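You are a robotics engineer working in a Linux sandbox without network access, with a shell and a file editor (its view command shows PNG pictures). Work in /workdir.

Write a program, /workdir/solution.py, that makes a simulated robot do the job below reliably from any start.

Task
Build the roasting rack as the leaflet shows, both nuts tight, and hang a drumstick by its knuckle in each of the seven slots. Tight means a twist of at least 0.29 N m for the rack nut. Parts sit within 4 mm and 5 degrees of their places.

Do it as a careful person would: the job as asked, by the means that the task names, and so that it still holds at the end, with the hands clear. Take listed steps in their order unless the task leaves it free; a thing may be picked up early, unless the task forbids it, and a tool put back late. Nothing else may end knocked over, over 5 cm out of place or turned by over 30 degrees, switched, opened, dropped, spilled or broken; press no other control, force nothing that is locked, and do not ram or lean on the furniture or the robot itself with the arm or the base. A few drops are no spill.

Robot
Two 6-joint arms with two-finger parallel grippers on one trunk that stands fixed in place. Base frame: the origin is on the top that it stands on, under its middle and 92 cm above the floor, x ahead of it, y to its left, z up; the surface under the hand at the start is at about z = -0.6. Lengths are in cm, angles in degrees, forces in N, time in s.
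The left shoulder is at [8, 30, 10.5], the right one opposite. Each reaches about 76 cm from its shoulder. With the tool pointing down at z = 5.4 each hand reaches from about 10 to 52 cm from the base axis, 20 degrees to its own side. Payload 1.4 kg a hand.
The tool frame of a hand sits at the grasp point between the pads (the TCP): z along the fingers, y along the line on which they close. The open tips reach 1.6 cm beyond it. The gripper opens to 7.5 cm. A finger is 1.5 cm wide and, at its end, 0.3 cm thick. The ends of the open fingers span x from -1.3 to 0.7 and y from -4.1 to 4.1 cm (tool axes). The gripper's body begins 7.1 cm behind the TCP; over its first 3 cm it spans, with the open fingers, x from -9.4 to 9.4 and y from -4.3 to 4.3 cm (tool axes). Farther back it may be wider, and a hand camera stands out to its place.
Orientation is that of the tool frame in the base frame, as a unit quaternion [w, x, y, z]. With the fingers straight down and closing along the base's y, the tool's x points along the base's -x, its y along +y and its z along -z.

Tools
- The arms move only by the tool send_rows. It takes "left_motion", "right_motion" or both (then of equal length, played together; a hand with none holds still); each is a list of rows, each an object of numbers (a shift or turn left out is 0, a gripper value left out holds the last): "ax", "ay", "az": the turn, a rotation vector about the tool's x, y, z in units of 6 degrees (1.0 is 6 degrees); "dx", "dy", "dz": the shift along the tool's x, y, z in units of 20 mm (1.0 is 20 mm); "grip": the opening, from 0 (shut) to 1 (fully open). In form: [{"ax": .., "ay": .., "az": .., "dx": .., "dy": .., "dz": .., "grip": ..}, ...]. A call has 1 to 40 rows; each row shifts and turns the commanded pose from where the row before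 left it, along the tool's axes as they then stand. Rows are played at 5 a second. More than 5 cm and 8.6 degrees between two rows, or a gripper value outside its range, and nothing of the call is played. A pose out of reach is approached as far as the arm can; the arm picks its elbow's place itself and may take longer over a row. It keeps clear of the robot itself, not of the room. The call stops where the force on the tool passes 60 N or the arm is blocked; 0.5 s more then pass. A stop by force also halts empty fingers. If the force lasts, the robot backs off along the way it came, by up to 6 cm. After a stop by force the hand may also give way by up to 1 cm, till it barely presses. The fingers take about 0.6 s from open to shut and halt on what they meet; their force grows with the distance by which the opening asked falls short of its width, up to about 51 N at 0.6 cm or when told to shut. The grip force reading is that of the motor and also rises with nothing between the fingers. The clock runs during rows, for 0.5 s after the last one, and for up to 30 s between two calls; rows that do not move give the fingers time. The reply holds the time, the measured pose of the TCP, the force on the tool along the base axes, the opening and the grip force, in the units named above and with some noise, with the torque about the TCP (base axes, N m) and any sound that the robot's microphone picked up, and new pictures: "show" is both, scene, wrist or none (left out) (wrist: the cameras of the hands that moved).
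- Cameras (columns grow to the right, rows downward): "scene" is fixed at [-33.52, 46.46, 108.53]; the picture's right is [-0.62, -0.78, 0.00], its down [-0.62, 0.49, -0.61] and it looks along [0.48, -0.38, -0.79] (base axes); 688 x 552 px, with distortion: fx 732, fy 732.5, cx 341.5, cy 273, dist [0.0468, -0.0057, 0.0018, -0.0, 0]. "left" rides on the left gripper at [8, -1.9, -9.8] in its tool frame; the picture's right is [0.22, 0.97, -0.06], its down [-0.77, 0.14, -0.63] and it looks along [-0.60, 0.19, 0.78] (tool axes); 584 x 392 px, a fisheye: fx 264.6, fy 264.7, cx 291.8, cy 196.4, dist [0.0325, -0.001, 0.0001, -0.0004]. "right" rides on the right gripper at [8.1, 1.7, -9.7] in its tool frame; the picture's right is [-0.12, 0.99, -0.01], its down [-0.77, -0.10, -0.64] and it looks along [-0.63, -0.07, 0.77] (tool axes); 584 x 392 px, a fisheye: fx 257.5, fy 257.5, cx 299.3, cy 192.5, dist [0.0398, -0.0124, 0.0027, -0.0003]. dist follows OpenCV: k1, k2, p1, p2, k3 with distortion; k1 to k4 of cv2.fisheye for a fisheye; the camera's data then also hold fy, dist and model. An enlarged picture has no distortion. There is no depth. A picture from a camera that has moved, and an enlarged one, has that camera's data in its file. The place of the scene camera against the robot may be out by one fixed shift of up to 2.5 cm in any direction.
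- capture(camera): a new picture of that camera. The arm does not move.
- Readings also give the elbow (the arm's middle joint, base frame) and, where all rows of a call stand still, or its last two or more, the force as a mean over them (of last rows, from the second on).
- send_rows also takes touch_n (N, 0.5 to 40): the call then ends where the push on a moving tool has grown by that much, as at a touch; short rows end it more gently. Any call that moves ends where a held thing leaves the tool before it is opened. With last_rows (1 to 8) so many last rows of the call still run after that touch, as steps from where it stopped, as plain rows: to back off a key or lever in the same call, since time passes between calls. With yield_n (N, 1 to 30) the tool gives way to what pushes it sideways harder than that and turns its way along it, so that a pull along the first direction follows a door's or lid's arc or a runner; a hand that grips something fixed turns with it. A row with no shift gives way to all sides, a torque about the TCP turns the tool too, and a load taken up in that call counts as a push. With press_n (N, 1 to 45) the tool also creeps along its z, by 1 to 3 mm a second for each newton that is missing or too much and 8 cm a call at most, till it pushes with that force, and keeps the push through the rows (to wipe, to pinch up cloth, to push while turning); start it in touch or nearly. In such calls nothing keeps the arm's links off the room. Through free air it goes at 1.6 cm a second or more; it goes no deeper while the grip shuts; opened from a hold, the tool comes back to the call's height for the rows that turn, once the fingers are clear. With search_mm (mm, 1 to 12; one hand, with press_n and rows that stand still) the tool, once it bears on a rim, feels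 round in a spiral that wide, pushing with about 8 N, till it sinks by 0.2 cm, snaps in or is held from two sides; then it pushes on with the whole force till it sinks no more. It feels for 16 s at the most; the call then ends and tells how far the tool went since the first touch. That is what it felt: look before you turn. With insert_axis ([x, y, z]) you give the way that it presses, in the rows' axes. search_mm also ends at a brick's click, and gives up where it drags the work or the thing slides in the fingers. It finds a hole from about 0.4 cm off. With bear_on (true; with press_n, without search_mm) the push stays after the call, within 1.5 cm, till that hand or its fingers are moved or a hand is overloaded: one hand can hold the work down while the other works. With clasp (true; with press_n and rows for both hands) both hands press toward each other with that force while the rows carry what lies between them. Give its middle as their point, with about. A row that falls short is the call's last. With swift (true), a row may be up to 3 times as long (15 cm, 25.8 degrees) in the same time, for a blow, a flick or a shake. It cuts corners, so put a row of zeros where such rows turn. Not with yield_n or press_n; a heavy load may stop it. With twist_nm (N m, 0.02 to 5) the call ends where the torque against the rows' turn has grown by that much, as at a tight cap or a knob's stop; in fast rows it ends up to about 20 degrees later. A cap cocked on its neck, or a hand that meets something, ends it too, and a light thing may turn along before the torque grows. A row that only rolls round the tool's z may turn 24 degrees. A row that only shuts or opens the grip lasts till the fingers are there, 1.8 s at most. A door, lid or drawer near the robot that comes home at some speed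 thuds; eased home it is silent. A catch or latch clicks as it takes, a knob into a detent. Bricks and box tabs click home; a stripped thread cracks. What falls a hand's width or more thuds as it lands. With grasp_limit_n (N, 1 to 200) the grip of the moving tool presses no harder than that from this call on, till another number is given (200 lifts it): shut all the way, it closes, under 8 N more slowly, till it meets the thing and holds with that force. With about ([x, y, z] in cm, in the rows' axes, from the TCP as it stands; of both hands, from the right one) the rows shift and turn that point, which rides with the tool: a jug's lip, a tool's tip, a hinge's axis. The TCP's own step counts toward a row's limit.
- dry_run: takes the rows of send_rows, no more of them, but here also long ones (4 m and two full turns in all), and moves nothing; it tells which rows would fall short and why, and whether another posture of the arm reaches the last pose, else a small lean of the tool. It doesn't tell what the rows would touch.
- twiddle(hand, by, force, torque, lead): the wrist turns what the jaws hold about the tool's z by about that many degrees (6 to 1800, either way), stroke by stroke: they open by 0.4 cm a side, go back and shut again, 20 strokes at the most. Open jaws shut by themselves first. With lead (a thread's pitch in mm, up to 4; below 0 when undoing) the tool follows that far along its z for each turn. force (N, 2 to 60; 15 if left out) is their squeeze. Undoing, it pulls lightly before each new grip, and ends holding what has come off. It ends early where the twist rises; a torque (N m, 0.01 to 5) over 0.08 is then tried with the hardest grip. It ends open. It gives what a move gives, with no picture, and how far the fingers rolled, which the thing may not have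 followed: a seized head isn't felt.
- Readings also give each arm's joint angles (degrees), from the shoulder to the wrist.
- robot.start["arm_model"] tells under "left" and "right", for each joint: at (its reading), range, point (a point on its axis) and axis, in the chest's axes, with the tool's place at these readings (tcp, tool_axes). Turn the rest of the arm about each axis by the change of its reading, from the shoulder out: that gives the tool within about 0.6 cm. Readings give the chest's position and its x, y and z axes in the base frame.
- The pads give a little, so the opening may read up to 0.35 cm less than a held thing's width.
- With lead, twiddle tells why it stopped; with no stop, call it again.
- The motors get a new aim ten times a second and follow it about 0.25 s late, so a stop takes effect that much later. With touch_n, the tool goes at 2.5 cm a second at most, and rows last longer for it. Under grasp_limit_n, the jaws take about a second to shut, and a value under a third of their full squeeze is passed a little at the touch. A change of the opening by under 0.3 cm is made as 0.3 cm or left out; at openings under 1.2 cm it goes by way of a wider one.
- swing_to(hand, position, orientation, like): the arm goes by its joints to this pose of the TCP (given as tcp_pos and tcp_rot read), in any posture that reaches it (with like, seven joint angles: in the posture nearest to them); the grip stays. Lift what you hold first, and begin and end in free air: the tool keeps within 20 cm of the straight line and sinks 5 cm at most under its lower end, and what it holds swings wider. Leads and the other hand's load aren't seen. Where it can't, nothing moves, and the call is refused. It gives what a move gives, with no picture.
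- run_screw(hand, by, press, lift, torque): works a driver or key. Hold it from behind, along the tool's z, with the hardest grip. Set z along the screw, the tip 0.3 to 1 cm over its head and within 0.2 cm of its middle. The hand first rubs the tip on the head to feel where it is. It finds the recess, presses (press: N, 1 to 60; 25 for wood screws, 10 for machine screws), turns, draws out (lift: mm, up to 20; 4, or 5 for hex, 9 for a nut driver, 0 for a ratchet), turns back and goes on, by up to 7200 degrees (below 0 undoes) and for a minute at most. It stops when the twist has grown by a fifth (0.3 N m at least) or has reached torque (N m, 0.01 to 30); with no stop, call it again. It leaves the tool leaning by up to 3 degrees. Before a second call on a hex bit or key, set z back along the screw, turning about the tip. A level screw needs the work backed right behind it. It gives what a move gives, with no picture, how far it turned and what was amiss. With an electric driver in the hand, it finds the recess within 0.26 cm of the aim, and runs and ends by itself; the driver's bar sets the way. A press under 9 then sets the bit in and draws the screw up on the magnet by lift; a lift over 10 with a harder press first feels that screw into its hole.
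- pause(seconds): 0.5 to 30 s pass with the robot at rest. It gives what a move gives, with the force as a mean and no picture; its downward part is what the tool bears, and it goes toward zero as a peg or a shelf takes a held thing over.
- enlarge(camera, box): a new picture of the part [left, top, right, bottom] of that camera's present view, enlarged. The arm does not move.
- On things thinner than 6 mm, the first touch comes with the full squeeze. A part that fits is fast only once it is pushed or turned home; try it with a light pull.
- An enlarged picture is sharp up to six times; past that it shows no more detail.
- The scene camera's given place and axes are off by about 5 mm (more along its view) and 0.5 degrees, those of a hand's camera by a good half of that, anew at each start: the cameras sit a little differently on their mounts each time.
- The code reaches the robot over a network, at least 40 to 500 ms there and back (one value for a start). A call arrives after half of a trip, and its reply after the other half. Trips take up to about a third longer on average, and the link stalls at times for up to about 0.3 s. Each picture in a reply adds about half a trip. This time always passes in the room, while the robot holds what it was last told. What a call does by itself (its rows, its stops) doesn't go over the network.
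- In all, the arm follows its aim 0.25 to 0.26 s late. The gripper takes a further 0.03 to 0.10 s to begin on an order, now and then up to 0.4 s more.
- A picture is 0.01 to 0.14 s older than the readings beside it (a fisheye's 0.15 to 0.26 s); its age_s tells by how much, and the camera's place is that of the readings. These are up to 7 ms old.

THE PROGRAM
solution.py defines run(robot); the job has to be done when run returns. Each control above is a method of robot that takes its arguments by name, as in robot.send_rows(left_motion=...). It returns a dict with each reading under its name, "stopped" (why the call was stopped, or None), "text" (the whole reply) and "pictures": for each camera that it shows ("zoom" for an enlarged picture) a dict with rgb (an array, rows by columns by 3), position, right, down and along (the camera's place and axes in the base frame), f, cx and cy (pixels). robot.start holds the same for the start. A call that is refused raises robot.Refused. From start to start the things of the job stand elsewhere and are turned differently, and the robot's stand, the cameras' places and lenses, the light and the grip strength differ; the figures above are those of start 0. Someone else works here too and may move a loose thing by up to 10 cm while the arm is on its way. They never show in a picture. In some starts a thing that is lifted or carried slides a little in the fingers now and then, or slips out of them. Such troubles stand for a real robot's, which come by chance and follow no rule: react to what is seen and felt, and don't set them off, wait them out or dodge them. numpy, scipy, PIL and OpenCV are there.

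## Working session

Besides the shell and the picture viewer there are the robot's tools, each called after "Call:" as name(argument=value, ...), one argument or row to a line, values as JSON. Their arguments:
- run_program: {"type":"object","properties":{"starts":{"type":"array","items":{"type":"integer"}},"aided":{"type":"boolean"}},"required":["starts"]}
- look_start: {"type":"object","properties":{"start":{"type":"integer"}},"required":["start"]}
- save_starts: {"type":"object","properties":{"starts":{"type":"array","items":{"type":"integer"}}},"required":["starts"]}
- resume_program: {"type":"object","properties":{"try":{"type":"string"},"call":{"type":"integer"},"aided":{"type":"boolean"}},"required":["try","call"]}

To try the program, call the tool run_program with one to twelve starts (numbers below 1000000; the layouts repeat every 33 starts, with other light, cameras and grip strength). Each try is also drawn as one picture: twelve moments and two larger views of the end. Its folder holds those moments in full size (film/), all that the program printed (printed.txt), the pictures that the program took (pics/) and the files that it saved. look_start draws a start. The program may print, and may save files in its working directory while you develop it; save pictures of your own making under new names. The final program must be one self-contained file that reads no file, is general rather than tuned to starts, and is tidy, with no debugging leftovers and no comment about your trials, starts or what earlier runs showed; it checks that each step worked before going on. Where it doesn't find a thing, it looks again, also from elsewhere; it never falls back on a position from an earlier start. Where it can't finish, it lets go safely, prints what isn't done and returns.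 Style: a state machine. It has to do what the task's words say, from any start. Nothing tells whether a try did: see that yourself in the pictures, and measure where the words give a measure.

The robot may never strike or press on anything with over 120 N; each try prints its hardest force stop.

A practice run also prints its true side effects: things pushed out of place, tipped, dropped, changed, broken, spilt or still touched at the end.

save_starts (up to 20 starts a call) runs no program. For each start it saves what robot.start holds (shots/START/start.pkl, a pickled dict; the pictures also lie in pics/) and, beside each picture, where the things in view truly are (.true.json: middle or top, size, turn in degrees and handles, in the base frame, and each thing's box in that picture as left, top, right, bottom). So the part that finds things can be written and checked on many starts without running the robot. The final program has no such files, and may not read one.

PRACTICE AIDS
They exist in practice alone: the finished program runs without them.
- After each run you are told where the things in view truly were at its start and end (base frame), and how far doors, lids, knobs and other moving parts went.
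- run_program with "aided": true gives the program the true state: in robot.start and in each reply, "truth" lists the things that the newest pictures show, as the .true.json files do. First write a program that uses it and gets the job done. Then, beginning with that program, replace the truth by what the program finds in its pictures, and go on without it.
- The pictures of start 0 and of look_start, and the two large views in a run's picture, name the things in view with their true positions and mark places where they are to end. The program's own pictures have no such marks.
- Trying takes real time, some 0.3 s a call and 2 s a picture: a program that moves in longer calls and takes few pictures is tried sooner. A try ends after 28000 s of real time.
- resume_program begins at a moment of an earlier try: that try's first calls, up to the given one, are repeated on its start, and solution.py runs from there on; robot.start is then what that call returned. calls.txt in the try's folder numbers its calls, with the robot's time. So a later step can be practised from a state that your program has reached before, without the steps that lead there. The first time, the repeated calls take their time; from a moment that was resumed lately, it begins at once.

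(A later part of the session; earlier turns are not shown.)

```bash
cd /workdir && cat src/find.py; cat src/dv.py src/rec.py; cat off.py
```

```text
# ---------------------------------------------------------------- searching
CELL, COUNTER = 0.2, ((2, -75), (62, 55))
# The ways in which a part may rest, and how far it may be from them.
RESTS = {
    "rail": [(pose(p=Z * z), (0.2, 0.2, 0.4, 1, 1, 1)) for z in (2.2, 0.8)],
    "post": [(pose(p=Z * 0.5), (0.2, 0.2, 0.3, 0.1, 0.1, 23)), (pose(turn(Y, 90), (-7, 0, 1.1)), (0.4, 0.4, 0.5, 3, 3, 2))],
    "nut": [(pose(p=Z * 0.4), (0.2, 0.2, 0.4, 0, 0, 0)), (pose(turn(Y, 90), (-0.9, 0, 1.7)), (0.2, 0.2, 0.3, 0, 0, 8))],
    "drumstick": [(pose(turn(Y, 95), (4.5, 0, 1.9)), (0.3, 0.3, 0.4, 3, 3, 3)), (pose(turn(Y, 78), (4.5, 0, 3.7)), (0.4, 0.4, 0.5, 5, 5, 3)),
                  (pose(p=Z * 10.8), (0.5, 0.5, 0.3, 6, 6, 0))],
}


def trust(view, points):
    """How much a view counts at these points: the more, the nearer and the steeper it sees them."""
    shown = cv2.erode(view.shows(points).astype(np.uint8), np.ones((5, 5)))
    return np.float32(shown * view.eye[2] ** 4 / norm(points - view.eye) ** 6)


def peaks(score, count, apart):
    """Rows and columns of the highest summits that lie so many cm apart."""
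    r, c = np.nonzero((score == ndimage.maximum_filter(score, int(2 * apart / CELL))) & (score > 0.1))
    return np.c_[r, c][np.argsort(-score[r, c])[:count]]


def level_slopes(view, points):
    """A view's colour slopes on a level raster."""
    image = blur(sample(view.colours(), view.project(points)), 0.8)
    return np.dstack([cv2.Sobel(image, cv2.CV_32F, *d, scale=0.3) for d in ((1, 0), (0, 1))])


def level_matches(views, outline, rest, scale, count):
    """Poses in which an outline, as seen from above, lies best on the edges that the views agree on."""
    ends, cues = facing_edges(outline, scale, apply(inv(rest), 300 * Z))
    ends, cues = apply(rest, ends[::1 + len(ends) // 70]), cues[::1 + len(ends) // 70]
    points, slopes, weights = grid(*COUNTER, CELL, np.median(ends[..., 2])), 0, 1e-6
    for view in views:
        weight = trust(view, points)[..., None]
        slopes, weights = slopes + weight * level_slopes(view, points), weights + weight
    slopes, strengths, pad, (rows, cols) = slopes / weights, {}, int(16 / CELL), points.shape[:2]
    best, best_yaw = np.zeros((2, rows, cols), np.float32)
    for yaw in np.arange(0, 360, 20 / norm(ends[..., :2]).max()):
        turned, score = ends @ turn(Z, yaw).T, np.zeros_like(best)
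        ways = np.round(heading(turned[:, 0] - turned[:, 1]) / 15) % 24
        for (c, r, _), way, cue in zip(np.round(turned.mean(1) / CELL).astype(int) + pad, ways, cues):
            if (way, *cue) not in strengths:
                strengths[(way, *cue)] = np.pad(edge_strength(slopes, turn(Z, 15 * way)[:2, 0], cue), pad).astype(np.float32)
            score += strengths[(way, *cue)][r:r + rows, c:c + cols]
        best_yaw[score > best] = yaw
        best = np.maximum(best, score)
    return [pose(turn(Z, best_yaw[r, c]), points[r, c] * (1, 1, 0)) @ rest for r, c in peaks(best / len(ends), count, 2.2)]


def round_matches(views, rest, scale, count):
    """Poses at which the views show a nut's round top, which glints in some and looks dark in others."""
    points, score, weights = grid(*COUNTER, CELL, rest[2, 3] + NUT_HEIGHT * scale), 0, 2e-4
    for view in views:
        slopes, weight = level_slopes(view, points), trust(view, points)
        sides = [ndimage.shift(edge_strength(slopes, unit(np.cross(Z, spoke))[:2], np.zeros(3)), -spoke[1::-1], order=1)
                 for spoke in ring(1.2 * scale / CELL, 12, 0)]
        score, weights = score + weight * ndimage.maximum_filter(np.sqrt(sides).mean(0) ** 2, 3), weights + weight
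    return [shifted(rest, points[r, c] * (1, 1, 0)) for r, c in peaks(score / weights, count, 2.2)]


def upright_matches(views, rest, count):
    """Poses at which the views agree on the two sides of a thin upright bar."""
    floor, scores = grid(*COUNTER, CELL, 0), []
    for z in (4, 7, 10, 12.5):
        points, score, weights = floor + Z * z, 0, 0.3
        for view in views:
            shown = view.shows(points)
            p = points[shown]
            sight = unit(p - view.eye)
            along = unit(view.project(p + Z) - view.project(p))
            sides = [edge_strength(view.slopes(view.project(p + d * unit(np.cross(sight, Z))), 2), along, np.zeros(3)) for d in (-0.7, 0.7)]
            weight, both = np.zeros((2, *shown.shape))
            weight[shown], both[shown] = np.minimum(3 * norm(sight[:, :2]), 1) * (25 / norm(p - view.eye)) ** 2, np.minimum(*sides)
            score, weights = score + weight * both, weights + weight
        scores.append(score / weights)
    return [shifted(rest, floor[r, c]) for r, c in peaks(np.prod(scores, 0) ** (1 / len(scores)), count, 2.2)]


def red_matches(views, rest, count):
    """Poses at which the views agree on something red that rises from the counter."""
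    floor, score, weights = grid(*COUNTER, CELL, 0), 0, 1e-4
    for view in views:
        redness = view.colours() @ np.float32(REDDER)
        red = np.float32(redness > np.median(redness) + 0.15)
        for points in (floor + 2.5 * Z, floor + 5 * Z):
            score, weights = score + trust(view, points) * sample(red, view.project(points)), weights + trust(view, points)
    return [shifted(rest, floor[r, c]) for r, c in peaks(blur(score / weights, 5), count, 2.2)]


def best_views(views, points, count=5):
    """The views that show these points whole and largest."""
    return sorted(views, key=lambda v: -v.shows(points).mean() ** 2 * v.f / norm(points.mean(0) - v.eye))[:count]


def confirm(views, shape, guess, scale, spread, scale_spread=0.0):
    points = corners_of(shape, guess, scale)
    return Fit(OUTLINES[shape], best_views(views, points), guess, scale, pose(p=points.mean(0)), spread, scale_spread)


def find_tray(views):
    """Fits of the tray to pairs of sockets; their distance gives the scale of all parts."""
    sockets = [T[:3, 3] for T in level_matches(views, SOCKET, pose(), 1.0, 6)]
    return [confirm(views, "tray", pose(turn(Z, heading(a - b)), (a + b) / 2), norm(a - b) / (2 * SOCKET_X), (0.1, 0.1, 0, 0, 0, 0.5), 0.01)
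            for a in sockets for b in sockets if a[1] < b[1] and abs(norm(a - b) / (2 * SOCKET_X) - 1) < 0.14]


def find(views, kind, scale, count, fallen=False):
    """Fits of a kind of part at the places where it seems to be; one that may have fallen can rest in more ways."""
    fits = []
    for rest, spread in RESTS[kind] if fallen else RESTS[kind][:1]:
        if kind == "post" and rest[2, 2] > 0.7:
            shape, guesses = "standing post", upright_matches(views, rest, count)
        elif kind == "nut" and rest[2, 2] > 0.7:
            shape, guesses = kind, round_matches(views, rest, scale, count)
        elif kind == "drumstick" and rest[2, 2] > 0.7:
            shape, guesses = kind, red_matches(views, pose(p=rest[:3, 3] * scale), count)
        else:
            shape, guesses = kind, level_matches(views, OUTLINES[kind], rest, scale, count)
        if fallen:
            guesses = [confirm(views, shape, guess, scale, spread).T for guess in guesses]
        fits += [confirm(views, shape, guess, scale, spread) for guess in guesses]
    return fits


def swung(view, pivot, scale):
    """The pose, about its knuckle between the pads, in which a drumstick's meat covers most of what is redder than bone.

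    Of poses that do so about equally, it is the straightest."""
    swing, tilt = combinations(range(-80, 121, 4), range(-24, 25, 3))
    poses = pivot @ pose(turn(Y, swing) @ turn(X, 180 + tilt)) @ pose(p=-KNUCKLE_MIDDLE * scale * Z)
    points, normals = (v @ poses[:, :3, :3].swapaxes(1, 2) for v in ((MEAT[:, :3] + MEAT[:, 3:6]) * scale / 2, MEAT[:, 6:9]))
    points += poses[:, None, :3, 3]
    areas = np.maximum((normals * (view.eye - points)).sum(-1), 0) * norm(MEAT[:, 3:5]) / norm(view.eye - points) ** 3
    areas *= view.without([apply(pivot, np.vstack([ring(1.0, 8, Z * z) for z in (-0.5, 0.5)]))]).shows(points)
    meat, bone = (sample(view.colours() @ np.float32(REDDER), view.project(p)) for p in (points, apply(pivot, ring(0.4, 9, 0))))
    covered = (areas * np.clip((meat - np.median(bone) - 0.13) / 0.06, -1, 1)).sum(1)
    return poses[(np.maximum(covered, 1e-9) * np.exp(-0.6 * np.arccos(np.clip(poses[:, 2, 2], -1, 1)))).argmax()]


def relief(views, floor):
    """Heights of the tall things on a raster: at each cell the level at which the views' patterns agree best."""
    levels, greys, scores = np.arange(29.0), [blur(v.tones().mean(-1), 1.2) for v in views], []
    for z in levels:
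        points, total, squares, count = floor + Z * z, 0, 0, 0
        for view, grey in zip(views, greys):
            seen = np.float32((trust(view, points) > 0) & (norm(points - view.eye) < 3.2 * (view.eye[2] - z)))
            image = sample(grey, view.project(points))
            detail = image - blur(image, 2)
            detail *= seen / np.sqrt(blur(detail ** 2, 2.5) + 0.02 ** 2)
            total, squares, count = total + detail, squares + detail ** 2, count + seen
        scores.append(blur((total ** 2 - squares) / (count * (count - 1) + 4), 2))
    heights = levels[np.argmax(scores, 0)] * (np.max(scores, 0) > 0.35)
    patches = ndimage.label(heights > 6)[0]
    return heights * (patches > 0) * (np.bincount(patches.ravel())[patches] > 25)

import os as _os, traceback as _tb, sys as _sys, glob as _glob, json as _json
_out=open('out.txt','w'); _rob=None; _t0=_tm.time()
def P(*a): print('[%d]'%(len(_rob.log)-1),*['%.2f'%x if isinstance(x,float) else x for x in a],file=_out,flush=True)
_nfit=[0]; CAP=7000
def show(s,guess):
    _nfit[0]+=1; D=inv(s.frame)@s.T@inv(guess)@s.frame; views=s.views
    P('  fit%d'%_nfit[0],[n for n,o in OUTLINES.items() if o is s.outline][0],s.T[:3,3],'d',D[:3,3],turn_of(D),'sup',s.support,float(s.merit),s.pieces,''.join('L' if v.doubt<.1 else '-' for v in views))
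    ims=[]
    for v in views[-3:]:
        im=v.rgb[...,::-1].copy()
        for e in visible_edges(s.outline,s.T,s.scale,v)[0]:
            cv2.polylines(im,[np.clip(v.project(apply(s.T,np.array([e[0]*.75+e[1]*.25,e[0]*.25+e[1]*.75])))*16,-1e6,1e6).astype(np.int32).reshape(-1,1,2)],False,(0,255,0),1,cv2.LINE_AA,4)
        ims.append(cv2.resize(im,(584,584)))
    if ims: cv2.imwrite('fit%03d.jpg'%_nfit[0],np.hstack(ims))
_refit=refit
def refit(o,v,guess,*a):
    f=_refit(o,v,guess,*a); show(f,guess); return f
def dump(o):
    if isinstance(o,Rec): return 'robot'
    if isinstance(o,type) and globals().get(o.__name__) is o: return 'class '+o.__name__
    if isinstance(o,Exception): return 'trouble'
    if o is _rob.Refused: return 'class Trouble'
def checkpoint(name,J):
    V=J.__dict__.pop('views',None)
    if V: _pk.dump((J.calibration.__dict__,[v.__getstate__() for v in V],[]),open('cal.pkl','wb'))
    if name in('choose','rise','recover'): return
    P('time',_rob.log[-1][2].get('clock'),int(_tm.time()-_t0))
    p=_pk.Pickler(open('ck_%d.pkl'%(len(_rob.log)-1+OFFSET),'wb')); p.persistent_id=dump; p.dump(J); _rob.save()
    if name==STOP or _tm.time()-_t0>CAP or len(J.troubles)>9: print('CUT'); raise KeyboardInterrupt
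def restore(f):
    u=_pk.Unpickler(open(f,'rb')); u.persistent_load=lambda i:_rob if i=='robot' else Trouble() if i=='trouble' else globals()[i[6:]]; return u.load()
View.__getstate__=lambda s:dict(s.__dict__,cache={})
def run(robot):
    global _rob
    _rob=robot=Rec(robot)
    try:
        if RESUME:
            J=restore('/workdir/runs/%s/ck_%d.pkl'%(RESUME,OFFSET)); st=J.state; Job.rise=lambda s:(HOOK(s) or st)
        else: J=Job(robot)
        J.run()
    except KeyboardInterrupt: pass
    except Exception: P(_tb.format_exc()); print('EXC')
    finally: robot.save()
def HOOK(J): pass

import pickle as _pk, time as _tm
np.set_printoptions(precision=2, suppress=True, linewidth=200)
class Rec:
    def __init__(s, robot):
        s.r = robot; s.start = robot.start; s.Refused = robot.Refused; s.log = [('start', {}, s.strip(robot.start))]
    def strip(s, r):
        o = dict(r); o['pictures'] = {c: {k: v for k, v in p.items() if k != 'rgb'} for c, p in (r.get('pictures') or {}).items()}
        return o
    def __getattr__(s, n):
        def f(**k):
            t = _tm.time(); r = getattr(s.r, n)(**k); o = s.strip(r); o['wall'] = _tm.time() - t
            s.log.append((n, k, o))
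            for w in ('thud', 'crack', 'click', 'heard', 'sound'):
                if w in r['text']: i = r['text'].index(w); P('SOUND', r['text'][max(i - 40, 0):i + 60].replace('\n', ' | ')); break
            return r
        return f
    def save(s):
        _pk.dump(s.log, open('log.pkl', 'wb'))
# offline replay helper: R=Run('022_start0',ck); R.view(call) ; code namespace g
import os,pickle,glob,numpy as np,cv2
from PIL import Image
from mont import mont
import __main__
np.set_printoptions(precision=2,suppress=True,linewidth=200)
g=__main__.__dict__
exec(''.join(open('/workdir/src/%s.py'%x).read() for x in 'kin cam fit find arm room plan job'.split()),g)
g['P']=lambda *a:print(*['%.2f'%x if isinstance(x,float) else x for x in a])
class Run:
    def __init__(s,name,ck=None,offset=0):
        s.d=d='/workdir/runs/'+name; s.L=L=pickle.load(open(d+'/log.pkl','rb'))
        fs=sorted(glob.glob(d+'/pics/*_zoom.png'),key=lambda f:int(os.path.basename(f).split('_')[0]))
        s.calls=[i for i,(n,k,r) in enumerate(L) if i and 'zoom' in r['pictures']]
        s.files=dict(zip(s.calls,fs[:len(s.calls)] if not offset else fs[len(fs)-len(s.calls):]))
        s.cks=sorted(int(f.split('_')[-1][:-4]) for f in glob.glob(d+'/ck_*.pkl'))
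        if ck is not None: s.load(ck)
    def load(s,ck):
        ck=max([c for c in s.cks if c<=ck] or [s.cks[0]])
        u=pickle.Unpickler(open(s.d+'/ck_%d.pkl'%ck,'rb')); u.persistent_load=lambda i:None if i=='robot' else g['Trouble']() if i=='trouble' else g[i[6:]]
        s.J=u.load(); return s.J
    def view(s,c,play=None):
        n,k,r=s.L[c]; p=dict(r['pictures']['zoom'],rgb=np.array(Image.open(s.files[c]).convert('RGB'))); h=k['camera']
        op=[x[2][h+'_opening'] for x in s.L[:c] if h+'_opening' in x[2]][-1]
        C=s.J.calibration; v=C.view(p,h,op)
        if play is None and s.L[c-1][0]=='enlarge' and s.L[c-1][1]['camera']==h:
            w=s.view(c-1); C.place(v,w.play); v.doubt=w.doubt
        else: C.locate(v)
        return v
def over(v,outline,T,s,im=None,c=(0,255,0)):
    im=v.rgb.copy() if im is None else im
    for e in g['visible_edges'](g['OUTLINES'][outline] if isinstance(outline,str) else outline,T,s,v)[0]:
        cv2.polylines(im,[np.clip(v.project(g['apply'](T,np.array([e[0]*.75+e[1]*.25,e[0]*.25+e[1]*.75])))*16,-1e6,1e6).astype(np.int32).reshape(-1,1,2)],False,c,1,cv2.LINE_AA,4)
    return im
```

```bash
cd /workdir && ls -la runs/038_start139 runs/038_start139/pics | head -40; free -m; nproc; cat /sys/fs/cgroup/memory.max /sys/fs/cgroup/memory.peak /sys/fs/cgroup/memory.events 2>/dev/null; dmesg 2>/dev/null | tail -5; df -h /workdir | tail -1
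```

```text
runs/038_start139:
total 2812
drwxr-xr-x   4 agent agent    4096 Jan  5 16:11 .
drwxr-xr-x 117 agent agent    4096 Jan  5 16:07 ..
-rw-r--r--   1 agent agent    1169 Jan  1  1970 calls.txt
-rw-r--r--   1 agent agent 1396518 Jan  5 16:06 ck_7.pkl
drwxr-xr-x   2 agent agent    4096 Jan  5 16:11 film
-rw-r--r--   1 agent agent 1296536 Jan  1  1970 film.png
-rw-r--r--   1 agent agent   21710 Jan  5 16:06 log.pkl
-rw-r--r--   1 agent agent    2566 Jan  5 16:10 out.txt
drwxr-xr-x   2 agent agent    4096 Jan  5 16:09 pics
-rw-r--r--   1 agent agent       0 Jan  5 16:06 printed.txt
-rw-r--r--   1 agent agent  131429 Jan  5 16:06 solution.py

runs/038_start139/pics:
total 12660
drwxr-xr-x 2 agent agent   4096 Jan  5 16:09 .
drwxr-xr-x 4 agent agent   4096 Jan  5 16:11 ..
-rw-r--r-- 1 agent agent    267 Jan  1  1970 000_left.json
-rw-r--r-- 1 agent agent 275618 Jan  1  1970 000_left.png
-rw-r--r-- 1 agent agent    273 Jan  1  1970 000_right.json
-rw-r--r-- 1 agent agent 315038 Jan  1  1970 000_right.png
-rw-r--r-- 1 agent agent    273 Jan  1  1970 000_scene.json
-rw-r--r-- 1 agent agent 502328 Jan  1  1970 000_scene.png
-rw-r--r-- 1 agent agent    194 Jan  1  1970 011_zoom.json
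-rw-r--r-- 1 agent agent 441662 Jan  1  1970 011_zoom.png
-rw-r--r-- 1 agent agent    193 Jan  1  1970 013_zoom.json
-rw-r--r-- 1 agent agent 461122 Jan  1  1970 013_zoom.png
-rw-r--r-- 1 agent agent    198 Jan  1  1970 016_zoom.json
-rw-r--r-- 1 agent agent 450599 Jan  1  1970 016_zoom.png
-rw-r--r-- 1 agent agent    197 Jan  1  1970 018_zoom.json
-rw-r--r-- 1 agent agent 453888 Jan  1  1970 018_zoom.png
-rw-r--r-- 1 agent agent    197 Jan  1  1970 021_zoom.json
-rw-r--r-- 1 agent agent 488031 Jan  1  1970 021_zoom.png
-rw-r--r-- 1 agent agent    191 Jan  1  1970 024_zoom.json
-rw-r--r-- 1 agent agent 445631 Jan  1  1970 024_zoom.png
-rw-r--r-- 1 agent agent    196 Jan  1  1970 026_zoom.json
-rw-r--r-- 1 agent agent 444405 Jan  1  1970 026_zoom.png
-rw-r--r-- 1 agent agent    193 Jan  1  1970 029_zoom.json
-rw-r--r-- 1 agent agent 457853 Jan  1  1970 029_zoom.png
               total        used        free      shared  buff/cache   available
Mem:            3983         409        2699          13        1143        3574
Swap:              0           0           0
2
/dev/vda        252G   35G   47G  43% /
```

```bash
cd /workdir && cat src/kin.py src/cam.py
```

```text
import collections
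import contextlib
import copy
import math

import cv2
import numpy as np
from scipy import linalg, ndimage, optimize, spatial
from scipy.spatial.transform import Rotation

# ---------------------------------------------------------------- geometry
X, Y, Z = np.eye(3)
DOWN = np.diag([-1.0, 1.0, -1.0])


def norm(v):
    return np.linalg.norm(v, axis=-1)


def unit(v):
    return np.asarray(v, float) / np.maximum(norm(v), 1e-12)[..., None]


def turn(axis, angle=1.0):
    """Rotation matrices of the rotation vectors axis * angle, in degrees."""
    w = np.radians(np.asarray(axis, float) * np.asarray(angle, float)[..., None])
    return Rotation.from_rotvec(w.reshape(-1, 3)).as_matrix().reshape(w.shape + (3,))


def turn_of(R):
    return np.degrees(Rotation.from_matrix(R[..., :3, :3]).as_rotvec())


def pose(R=np.eye(3), p=(0, 0, 0)):
    T = np.zeros(np.broadcast_shapes(R.shape[:-2], np.shape(p)[:-1]) + (4, 4))
    T[..., :3, :3], T[..., :3, 3], T[..., 3, 3] = R[..., :3, :3], p, 1
    return T


def inv(T):
    return np.linalg.inv(T)


def apply(T, points):
    return np.asarray(points, float) @ T[:3, :3].T + T[:3, 3]


def shifted(T, d):
    return pose(T, T[..., :3, 3] + d)


def wrap(angle, period=360.0):
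    return (angle + period / 2) % period - period / 2


def heading(v):
    return np.degrees(np.arctan2(v[..., 1], v[..., 0]))


def combinations(*values):
    """Every combination of the given values, as one flat array for each."""
    return [a.ravel() for a in np.meshgrid(*values, indexing="ij")]


def line(A, B, step=1.0, step_deg=5.0):
    """Poses from A, which is left out, straight to B."""
    w, d = turn_of(inv(A) @ B), B[:3, 3] - A[:3, 3]
    shares = np.linspace(0, 1, 1 + max(1, math.ceil(norm(d) / step), math.ceil(norm(w) / step_deg)))[1:]
    return pose(A[:3, :3] @ turn(w, shares), A[:3, 3] + d * shares[:, None])


# -------------------------------------------------------------- kinematics
UPPER, FORE, FORE_RISE = 26.4, math.hypot(24.5, 6.0), math.atan2(6.0, 24.5)
WRIST_DROP, WRIST_TO_TCP = 7.4, np.array([4.4, 0.0, 16.63])
JOINT_AXES = (2, 1, 1, 1, 0, 2)
SIDE = {"left": 1.0, "right": -1.0}
LOW = np.array([-145.0, -50.0, 28.0, -87.5, -87.5, -117.5])
HIGH = np.array([145.0, 115.0, 160.0, 87.5, 87.5, 117.5])


def foot(hand):
    return np.array([6.0, 30.0 * SIDE[hand], 10.5])


def chain(hand, q):
    """Frames at the six joints and the tool, for angles (azimuth, shoulder, elbow, pitch, sway, roll)."""
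    angles = np.radians(np.asarray(q) - (0, 0, 90, 90, 0, 0))
    offsets = (foot(hand), (2, 0, 0), (0, 0, UPPER), (24.5, 0, 6), (0, 0, -WRIST_DROP), (0, 0, 0))
    T, frames = np.eye(4), []
    for k, (offset, axis) in enumerate(zip(offsets, JOINT_AXES)):
        step = np.zeros(angles.shape[:-1] + (4, 4)) + pose(p=offset)
        a, b, sine = (axis + 1) % 3, (axis + 2) % 3, np.sin(angles[..., k])
        step[..., a, a] = step[..., b, b] = np.cos(angles[..., k])
        step[..., b, a], step[..., a, b] = sine, -sine
        T = T @ step
        frames.append(T)
    return frames + [T @ pose(DOWN, DOWN @ WRIST_TO_TCP)]


def forward(hand, q):
    return chain(hand, q)[-1]


def inverse(hand, T):
    """Joint angles for tool poses, whatever the limits; not a number beyond the arm's length."""
    w = T[..., :3, 3] - T[..., :3, :3] @ WRIST_TO_TCP - foot(hand)
    M = turn(Z, -heading(w)) @ T[..., :3, :3] @ DOWN
    pitch = np.arctan2(M[..., 0, 2], M[..., 2, 2])
    sway, roll = -np.arcsin(np.clip(M[..., 1, 2], -1, 1)), np.arctan2(M[..., 1, 0], M[..., 1, 1])
    r, h = norm(w[..., :2]) - 2 + WRIST_DROP * np.sin(pitch), w[..., 2] + WRIST_DROP * np.cos(pitch)
    cosine = (r * r + h * h - UPPER ** 2 - FORE ** 2) / (2 * UPPER * FORE)
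    bend = np.arccos(np.where(abs(cosine) < 0.985, cosine, np.nan))
    shoulder, elbow = np.arctan2(r, h) - np.arctan2(FORE * np.sin(bend), UPPER + FORE * cosine), bend + FORE_RISE
    return np.degrees(np.stack([np.radians(heading(w)), shoulder, elbow, pitch + math.pi - shoulder - elbow, sway, roll], -1))


def slack(q):
    """Degrees left to the nearest joint limit; below zero where the angles are out of reach."""
    return np.nan_to_num(np.minimum(q - LOW, HIGH - q).min(-1), nan=-90.0)


def effort(a, b):
    """Roughly how far the arm has to move between joint angles."""
    return norm((a - b) * (0.8, 0.8, 0.7, 0.5, 0.4, 0.25))


def read_pose(reply, hand):
    w, x, y, z = reply[hand + "_tcp_rot"]
    return pose(Rotation.from_quat([x, y, z, w]).as_matrix(), reply[hand + "_tcp_pos"])


# ----------------------------------------------------------------- pictures
def zoom_box(lens, centre, half):
    """Box of the fisheye picture whose enlargement shows the square of that centre and half width (tangents)."""
    rows, cols = lens["rgb"].shape[:2]
    middle, focal = np.array([lens["cx"], lens["cy"]]), np.array([lens["f"], lens["fy"]])
    angles = np.linspace(0, 1.45, 200)
    radii = angles * (1 + sum(k * angles ** (2 * i + 2) for i, k in enumerate(lens["dist"])))

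    def box(p):
        return np.r_[p[:2], np.minimum(p[:2] + p[2:], [cols, rows])]

    def misfit(p):
        b = box(p)
        d = (np.array([(u, v) for u in np.linspace(b[0], b[2], 3) for v in np.linspace(b[1], b[3], 3)]) - middle) / focal
        r = np.linalg.norm(d, axis=1) + 1e-9
        t = d * (np.tan(np.interp(r, radii, angles)) / r)[:, None]
        lo, hi = t.min(0), t.max(0)
        return np.r_[(lo + hi) / 2 - centre, (hi - lo).max() / 2 - half, 0.03 * ((hi - lo) / 2 - half)]

    guess = middle + focal * unit(centre) * np.interp(math.atan(norm(centre)), angles, radii)
    guess = np.clip(guess, 30, [cols - 30, rows - 30])
    fit = optimize.least_squares(misfit, np.r_[guess - 25, 50, 50], max_nfev=30,
                                 bounds=([0, 0, 20, 20], [cols - 20, rows - 20, cols, rows]))
    return [int(round(v)) for v in box(fit.x)]


def camera_pose(picture):
    axes = np.c_[picture["right"], picture["down"], picture["along"]]
    return pose(Rotation.from_matrix(axes).as_matrix(), picture["position"])


def blur(image, sigma):
    return cv2.GaussianBlur(image, (0, 0), sigma)


def sample(image, uv):
    """Bilinear values of an image at pixel places of any shape."""
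    flat = np.asarray(uv, np.float32).reshape(-1, 2)
    padded = np.zeros((math.ceil(len(flat) / 512 + 1e-6) * 512, 2), np.float32)
    padded[:len(flat)] = flat
    out = cv2.remap(image, padded.reshape(-1, 512, 2), None, cv2.INTER_LINEAR, borderMode=cv2.BORDER_REPLICATE)
    return out.reshape(len(padded), -1)[:len(flat)].reshape(np.shape(uv)[:-1] + image.shape[2:])


def grid(lo, hi, step, z):
    """Points of a level raster, indexed [y, x]."""
    x, y = np.meshgrid(np.arange(lo[0], hi[0], step), np.arange(lo[1], hi[1], step))
    return np.stack([x, y, np.full_like(x, z)], -1)


FINGER_CORNERS = np.array([(0.8, 0, 1.8), (0.8, 0.35, 1.8), (-0.8, 0, 1.8), (-0.8, 0.35, 1.8), (-9, 0, -4.8), (-9, 3.5, -4.8),
                           (0.9, 0, -6.5), (0.9, 2.6, -6.0)])


class View:
    """An enlarged picture of a hand camera, with the arm's angles and the camera's pose."""

    def __init__(self, picture, hand, q, opening):
        self.rgb, self.hand, self.q, self.opening = np.ascontiguousarray(picture["rgb"], np.uint8), hand, q, opening
        self.f, self.centre = picture["f"], np.array([picture["cx"], picture["cy"]])
        self.T = self.tool = self.play = self.covered = None
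        self.doubt, self.cache = 0.15, {}

    @property
    def eye(self):
        return self.T[:3, 3]

    def tones(self):
        return np.log(self.rgb.astype(np.float32) + 12)

    def colours(self):
        """Brightness, red against green, and yellow against blue."""
        return self.tones() @ np.array([[0.2, 1.2, 0.4], [0.25, -1.2, 0.4], [0.15, 0, -0.8]], np.float32)

    def slopes(self, uv, sigma):
        """The colours' slopes to the right and downward at pixel places, over about sigma pixels."""
        level = int(np.clip(round(math.log2(max(sigma, 1) / 1.2)), 0, 4))
        if level not in self.cache:
            image = blur(self.colours(), 1.2 * 2 ** level)[::2 ** level, ::2 ** level]
            self.cache[level] = [cv2.Sobel(image, cv2.CV_32F, *d, scale=0.45) for d in ((1, 0), (0, 1))]
        return np.concatenate([sample(s, uv / 2 ** level) for s in self.cache[level]], -1)

    def project(self, points):
        c = (points - self.eye) @ self.T[:3, :3]
        return c[..., :2] / np.maximum(c[..., 2:], 1e-2) * self.f + self.centre

    def magnification(self, points):
        return self.f / np.maximum((points - self.eye) @ self.T[:3, 2], 1.0)

    def inside(self, uv, border=2):
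        return ((uv > border) & (uv < np.array(self.rgb.shape[1::-1]) - 1 - border)).all(-1)

    def hide(self, corners, below=99.0):
        """Rule out what lies, below some level, in the part of the picture that a thing with these corners covers."""
        if self.covered is None:
            self.covered = np.full(self.rgb.shape[:2], -99, np.float32)
            for side in (-1, 1):
                self.hide(apply(self.tool, (FINGER_CORNERS + Y * self.opening / 2) * (1, side, 1)))
        corners = corners[(corners - self.eye) @ self.T[:3, 2] > 1]
        if len(corners):
            hull = cv2.convexHull(self.project(corners).astype(np.int32))
            self.covered = np.maximum(self.covered, cv2.fillConvexPoly(self.covered.copy(), hull, float(below)))

    def without(self, covers, below=99.0):
        """A copy of the view in which these things are ruled out too."""
        view = copy.copy(self)
        for corners in covers:
            view.hide(corners, below)
        return view

    def carried(self, tool):
        """A copy of the view as if the hand had stood at another pose; it holds for what rides with the hand."""
        view = copy.copy(self)
        view.T, view.tool = tool @ inv(self.tool) @ self.T, tool
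        return view

    def shows(self, points):
        """Whether points fall in the picture, clear of the hand's own fingers and of all else that hides them."""
        self.hide(np.zeros((0, 3)))
        uv = self.project(points)
        return self.inside(uv) & (sample(self.covered, np.round(uv)) < points[..., 2])

    def rays(self, uv):
        t = (np.asarray(uv, float) - self.centre) / self.f
        return np.concatenate([t, np.ones_like(t[..., :1])], -1) @ self.T[:3, :3].T

    def on_level(self, uv, z):
        r = self.rays(uv)
        return self.eye + r * (z - self.eye[2]) / r[..., 2:]


# -------------------------------------------------------------- calibration
LINK_MASSES = ((1, 1.47, (0, 0, 13.2)), (2, 0.98, (12.2, 0, 5.4)), (3, 0.47, (0, 0, -5.8)),
               (4, 0.4, (0, 0, -3.6)), (5, 0.7, (0, 0, -7)))
# An arm's errors: six joint offsets, four sags under weight, two plays, the camera's turn and shift on its mount,
# and the shift of the arm's foot against the counter, whose top is the plane z = 0 of all that follows.
ERROR_MEAN = np.r_[np.zeros(6), 0.06, 0.06, 0.22, 0.38, 0.23, 0.08, np.zeros(8), 0.5]
ERROR_SPREAD = np.r_[1.5, 0.7, 1.0, 2, 2, 3, 0.02, 0.03, 0.1, 0.3, 0.08, 0.08, [0.3] * 3, 0.4, 0.3, 0.4, [0.3] * 3]
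SHARED_SPREAD = np.r_[np.zeros(20), 0.4]
ERROR_DOUBT = np.kron(np.eye(2), np.diag(ERROR_SPREAD ** 2)) + np.kron(np.ones((2, 2)), np.diag(SHARED_SPREAD ** 2))
PLAY_SPREAD = np.array([0.25, 0.08, 0.1, 0.15, 0.3, 0.15])
N_ERRORS = len(ERROR_DOUBT)
OWN_ERRORS = {"left": slice(0, N_ERRORS // 2), "right": slice(N_ERRORS // 2, N_ERRORS)}


def speckles(view):
    """The counter's dark specks in a view: pixel places, and the pattern around each as seen from above."""
    reach = min(2.1 * view.eye[2], 58.0)
    coarse = grid(view.eye - reach, view.eye + reach, 1.0, 0)
    coarse = coarse[view.inside(view.project(coarse)) & (np.linalg.norm(coarse - view.eye, axis=-1) < reach)]
    if len(coarse) < 30:
        return np.zeros((0, 2)), np.zeros((0, 81), np.float32)
    points = grid(coarse.min(0) - 1, coarse.max(0) + 1, 0.1, 0)
    uv = view.project(points)
    grey = sample(blur(view.tones().mean(-1), 0.6), uv)
    busy = cv2.morphologyEx(blur(grey, 2.5), cv2.MORPH_GRADIENT, np.ones((9, 9))) > 0.22
    plain = view.inside(uv) & (np.linalg.norm(points - view.eye, axis=-1) < reach) & ~busy
    plain = cv2.erode(plain.astype(np.uint8), np.ones((7, 7)), borderValue=0) > 0
    depth = blur(grey, 3.0) - blur(grey, 1.1)
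    r, c = np.nonzero(plain & (depth == cv2.dilate(depth, np.ones((5, 5)))) & (depth > 0.014))
    best = np.argsort(-depth[r, c])[:1500]
    r, c = r[best], c[best]
    at = np.stack([c, r], -1).astype(float)
    for k, (before, after) in enumerate(((depth[r, c - 1], depth[r, c + 1]), (depth[r - 1, c], depth[r + 1, c]))):
        at[:, k] += 0.5 * (before - after) / np.minimum(before + after - 2 * depth[r, c], -1e-9)
    pattern = np.tanh(sample(depth, at[:, None] + grid((-8, -8), (9, 9), 2, 0)[..., :2].reshape(-1, 2)) / 0.03)
    pattern[:, 40] = 0
    return view.project(points[0, 0] + np.c_[at, np.zeros(len(at))] * 0.1), unit(pattern).astype(np.float32)


def pair_up(places, patterns, other_places, other_patterns, within):
    """Indices of the specks that two sets share."""
    if min(len(places), len(other_places)) < 12:
        return [], []
    near = spatial.cKDTree(places).sparse_distance_matrix(spatial.cKDTree(other_places), within, output_type="ndarray")
    likeness = np.zeros((len(places), len(other_places)), np.float32)
    likeness[near["i"], near["j"]] = (patterns @ other_patterns.T)[near["i"], near["j"]]
    j = likeness.argmax(1)
    i = np.nonzero((likeness.max(1) > 0.68) & (likeness.argmax(0)[j] == np.arange(len(j))))[0]
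    if len(i) < 12:
        return [], []
    H, good = cv2.findHomography(places[i, :2], other_places[j[i], :2], cv2.RANSAC, 0.1, maxIters=4000)
    if H is None or good.sum() < 12:
        return [], []
    i = i[good[:, 0] > 0]
    return i, j[i]


def landing(view, uv):
    """Where pixels fall on the counter, and how that changes with the camera's turn and place."""
    points = view.on_level(uv, 0)
    v = points - view.eye
    slide = np.zeros((len(v), 2, 3))
    slide[:, 0, 0] = slide[:, 1, 1] = 1
    slide[:, :, 2] = -v[:, :2] / v[:, 2:]
    return points, np.concatenate([np.cross(v[:, None], slide), slide], -1)


def error_terms(hand, q):
    """How each of an arm's errors adds to its joint angles."""
    frames = chain(hand, q)
    weights = [(k, frames[k][..., :3, :] @ (*c, 1), 0.0981 * m) for k, m, c in LINK_MASSES]
    M = np.zeros(np.shape(q) + ERROR_MEAN.shape) + np.eye(6, len(ERROR_MEAN))
    for j in range(1, 5):
        lever = sum(w * (c - frames[j][..., :3, 3]) for k, c, w in weights if k >= j)
        M[..., j, 5 + j] = np.cross(lever, frames[j][..., :3, JOINT_AXES[j]])[..., 2]
    M[..., 3, 10], M[..., 4, 11] = np.tanh(M[..., 3, 8] / 0.1), np.tanh(M[..., 4, 9] / 0.1)
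    return M


class Calibration:
    """Where the hands truly are: learnt, and checked at each picture, from the specks of the counter."""

    def __init__(self, start):
        self.mount = {h: inv(read_pose(start, h)) @ camera_pose(start["pictures"][h]) for h in SIDE}
        self.errors, self.doubt = np.tile(ERROR_MEAN, 2), ERROR_DOUBT
        self.marks, self.patterns = np.zeros((0, 3)), np.zeros((0, 81), np.float32)

    def offset(self, hand, q):
        return error_terms(hand, q) @ self.errors[OWN_ERRORS[hand]]

    def stand(self, hand):
        return self.errors[OWN_ERRORS[hand]][18:]

    def camera(self, hand):
        """The camera's true pose in the tool frame."""
        e, mount = self.errors[OWN_ERRORS[hand]], self.mount[hand]
        return pose(turn(e[12:15]) @ mount[:3, :3], mount[:3, 3] + e[15:18])

    def view(self, picture, hand, opening):
        view = View(picture, hand, inverse(hand, camera_pose(picture) @ inv(self.mount[hand])), opening)
        self.place(view, np.zeros(6))
        return view

    def place(self, view, play):
        """Set a view's pose; gives how its turn and place change with the errors and the play."""
        hand, terms = view.hand, error_terms(view.hand, view.q)
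        frames = [shifted(f, self.stand(hand)) for f in chain(hand, view.q + self.offset(hand, view.q) + play)]
        view.play, view.tool, view.T = play.copy(), frames[-1], frames[-1] @ self.camera(hand)
        axes = np.radians([f[:3, a] for f, a in zip(frames, JOINT_AXES)])
        joints = np.c_[axes, np.cross(axes, [view.eye - f[:3, 3] for f in frames[:6]])].T
        own = joints @ terms
        own[:3, 12:15], own[3:, 15:18], own[3:, 18:] = np.radians(view.tool[:3, :3]), view.tool[:3, :3], np.eye(3)
        J = np.c_[np.zeros((6, N_ERRORS)), joints]
        J[:, OWN_ERRORS[hand]] = own
        return J

    def learn(self, views):
        """Fit both arms to overlapping views and map the specks; gives the views that are tied in."""
        plays = np.zeros((len(views), 6))
        for within, tolerances in ((7.0, (5, 2, 0.5, 0.2, 0.1, 0.05)), (0.6, (0.1, 0.05, 0.04))):
            found = [speckles(v) for v in views]
            places = [v.on_level(uv, 0) for v, (uv, _) in zip(views, found)]
            pairs = [(a, b, *pair_up(places[a], found[a][1], places[b], found[b][1], within))
                     for a in range(len(views)) for b in range(a)]
            pairs = [p for p in pairs if len(p[2])]
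            for tolerance in tolerances:
                self.adjust(views, plays, found, pairs, tolerance)
        places = [v.on_level(uv, 0) for v, (uv, _) in zip(views, found)]
        sums, counts = [p.copy() for p in places], [np.ones(len(p)) for p in places]
        for a, b, i, j in pairs:
            good = np.linalg.norm(places[a][i] - places[b][j], axis=1) < 0.08
            for one, k, other, m in ((a, i[good], b, j[good]), (b, j[good], a, i[good])):
                sums[one][k] += places[other][m]
                counts[one][k] += 1
        count = np.concatenate(counts)
        marks, patterns = np.concatenate(sums) / count[:, None], np.concatenate([f[1] for f in found])
        shared = np.nonzero(count > 1)[0]
        shared = shared[np.unique(np.round(marks[shared] / 0.15), axis=0, return_index=True)[1]]
        self.marks, self.patterns, self.doubt = marks[shared], patterns[shared], ERROR_DOUBT
        return [v for v, specks in zip(views, found) if self.locate(v, specks)]

    def adjust(self, views, plays, found, pairs, tolerance):
        """One Gauss-Newton step over both arms' errors and each view's play."""
        H = linalg.block_diag(np.linalg.inv(ERROR_DOUBT), np.diag(np.tile(PLAY_SPREAD, len(views)) ** -2.0))
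        g = H @ np.r_[self.errors - np.tile(ERROR_MEAN, 2), plays.ravel()]
        chains, landings = np.zeros((len(views), 6, len(g))), []
        for k, view in enumerate(views):
            chains[k][:, np.r_[:N_ERRORS, N_ERRORS + 6 * k + np.arange(6)]] = self.place(view, plays[k])
            landings.append(landing(view, found[k][0]))
        for a, b, i, j in pairs:
            e = (landings[a][0][i] - landings[b][0][j])[:, :2]
            w = 0.08 ** -2 / (1 + (e ** 2).sum(1) / tolerance ** 2) ** 2
            J, C = np.concatenate([landings[a][1][i], -landings[b][1][j]], -1), np.r_[chains[a], chains[b]]
            # A misfit counts relative to the cameras' height, or shrinking the whole scene would lessen it.
            J[:, :, [5, 11]] -= e[:, :, None] / (views[a].eye[2] + views[b].eye[2])
            weighted = (J * w[:, None, None]).reshape(-1, 12).T
            H += C.T @ (weighted @ J.reshape(-1, 12)) @ C
            g += C.T @ (weighted @ e.ravel())
        step = -np.linalg.solve(H, g)
        self.errors += step[:N_ERRORS]
        plays += step[N_ERRORS:].reshape(-1, 6)
        for view, play in zip(views, plays):
            self.place(view, play)

    def locate(self, view, specks=None):
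        """Tie a view to the mapped specks and refine the arms' errors by it; tells whether that worked."""
        uv, patterns = specks or speckles(view)
        shown = view.inside(view.project(self.marks), -10)
        marks = self.marks[shown]
        i, j = pair_up(view.on_level(uv, 0), patterns, marks, self.patterns[shown], 1.5)
        if len(i) < 20:
            return False
        before, x = self.errors, np.zeros(N_ERRORS + 6)
        prior = linalg.block_diag(np.linalg.inv(self.doubt), np.diag(PLAY_SPREAD ** -2.0))
        for tolerance in (2, 0.3, 0.1, 0.04, 0.04):
            chained = self.place(view, x[N_ERRORS:])
            points, J = landing(view, uv[i])
            e, J = (points - marks[j])[:, :2], J @ chained
            w = 0.05 ** -2 / (1 + (e ** 2).sum(1) / tolerance ** 2) ** 2
            H = prior + np.einsum("n,nai,naj->ij", w, J, J, optimize=True)
            x -= np.linalg.solve(H, prior @ x + np.einsum("n,nai,na->i", w, J, e))
            self.errors = before + x[:N_ERRORS]
        self.doubt = np.linalg.inv(H)[:N_ERRORS, :N_ERRORS]
        self.place(view, x[N_ERRORS:])
        view.doubt = 0.03
        return True
```

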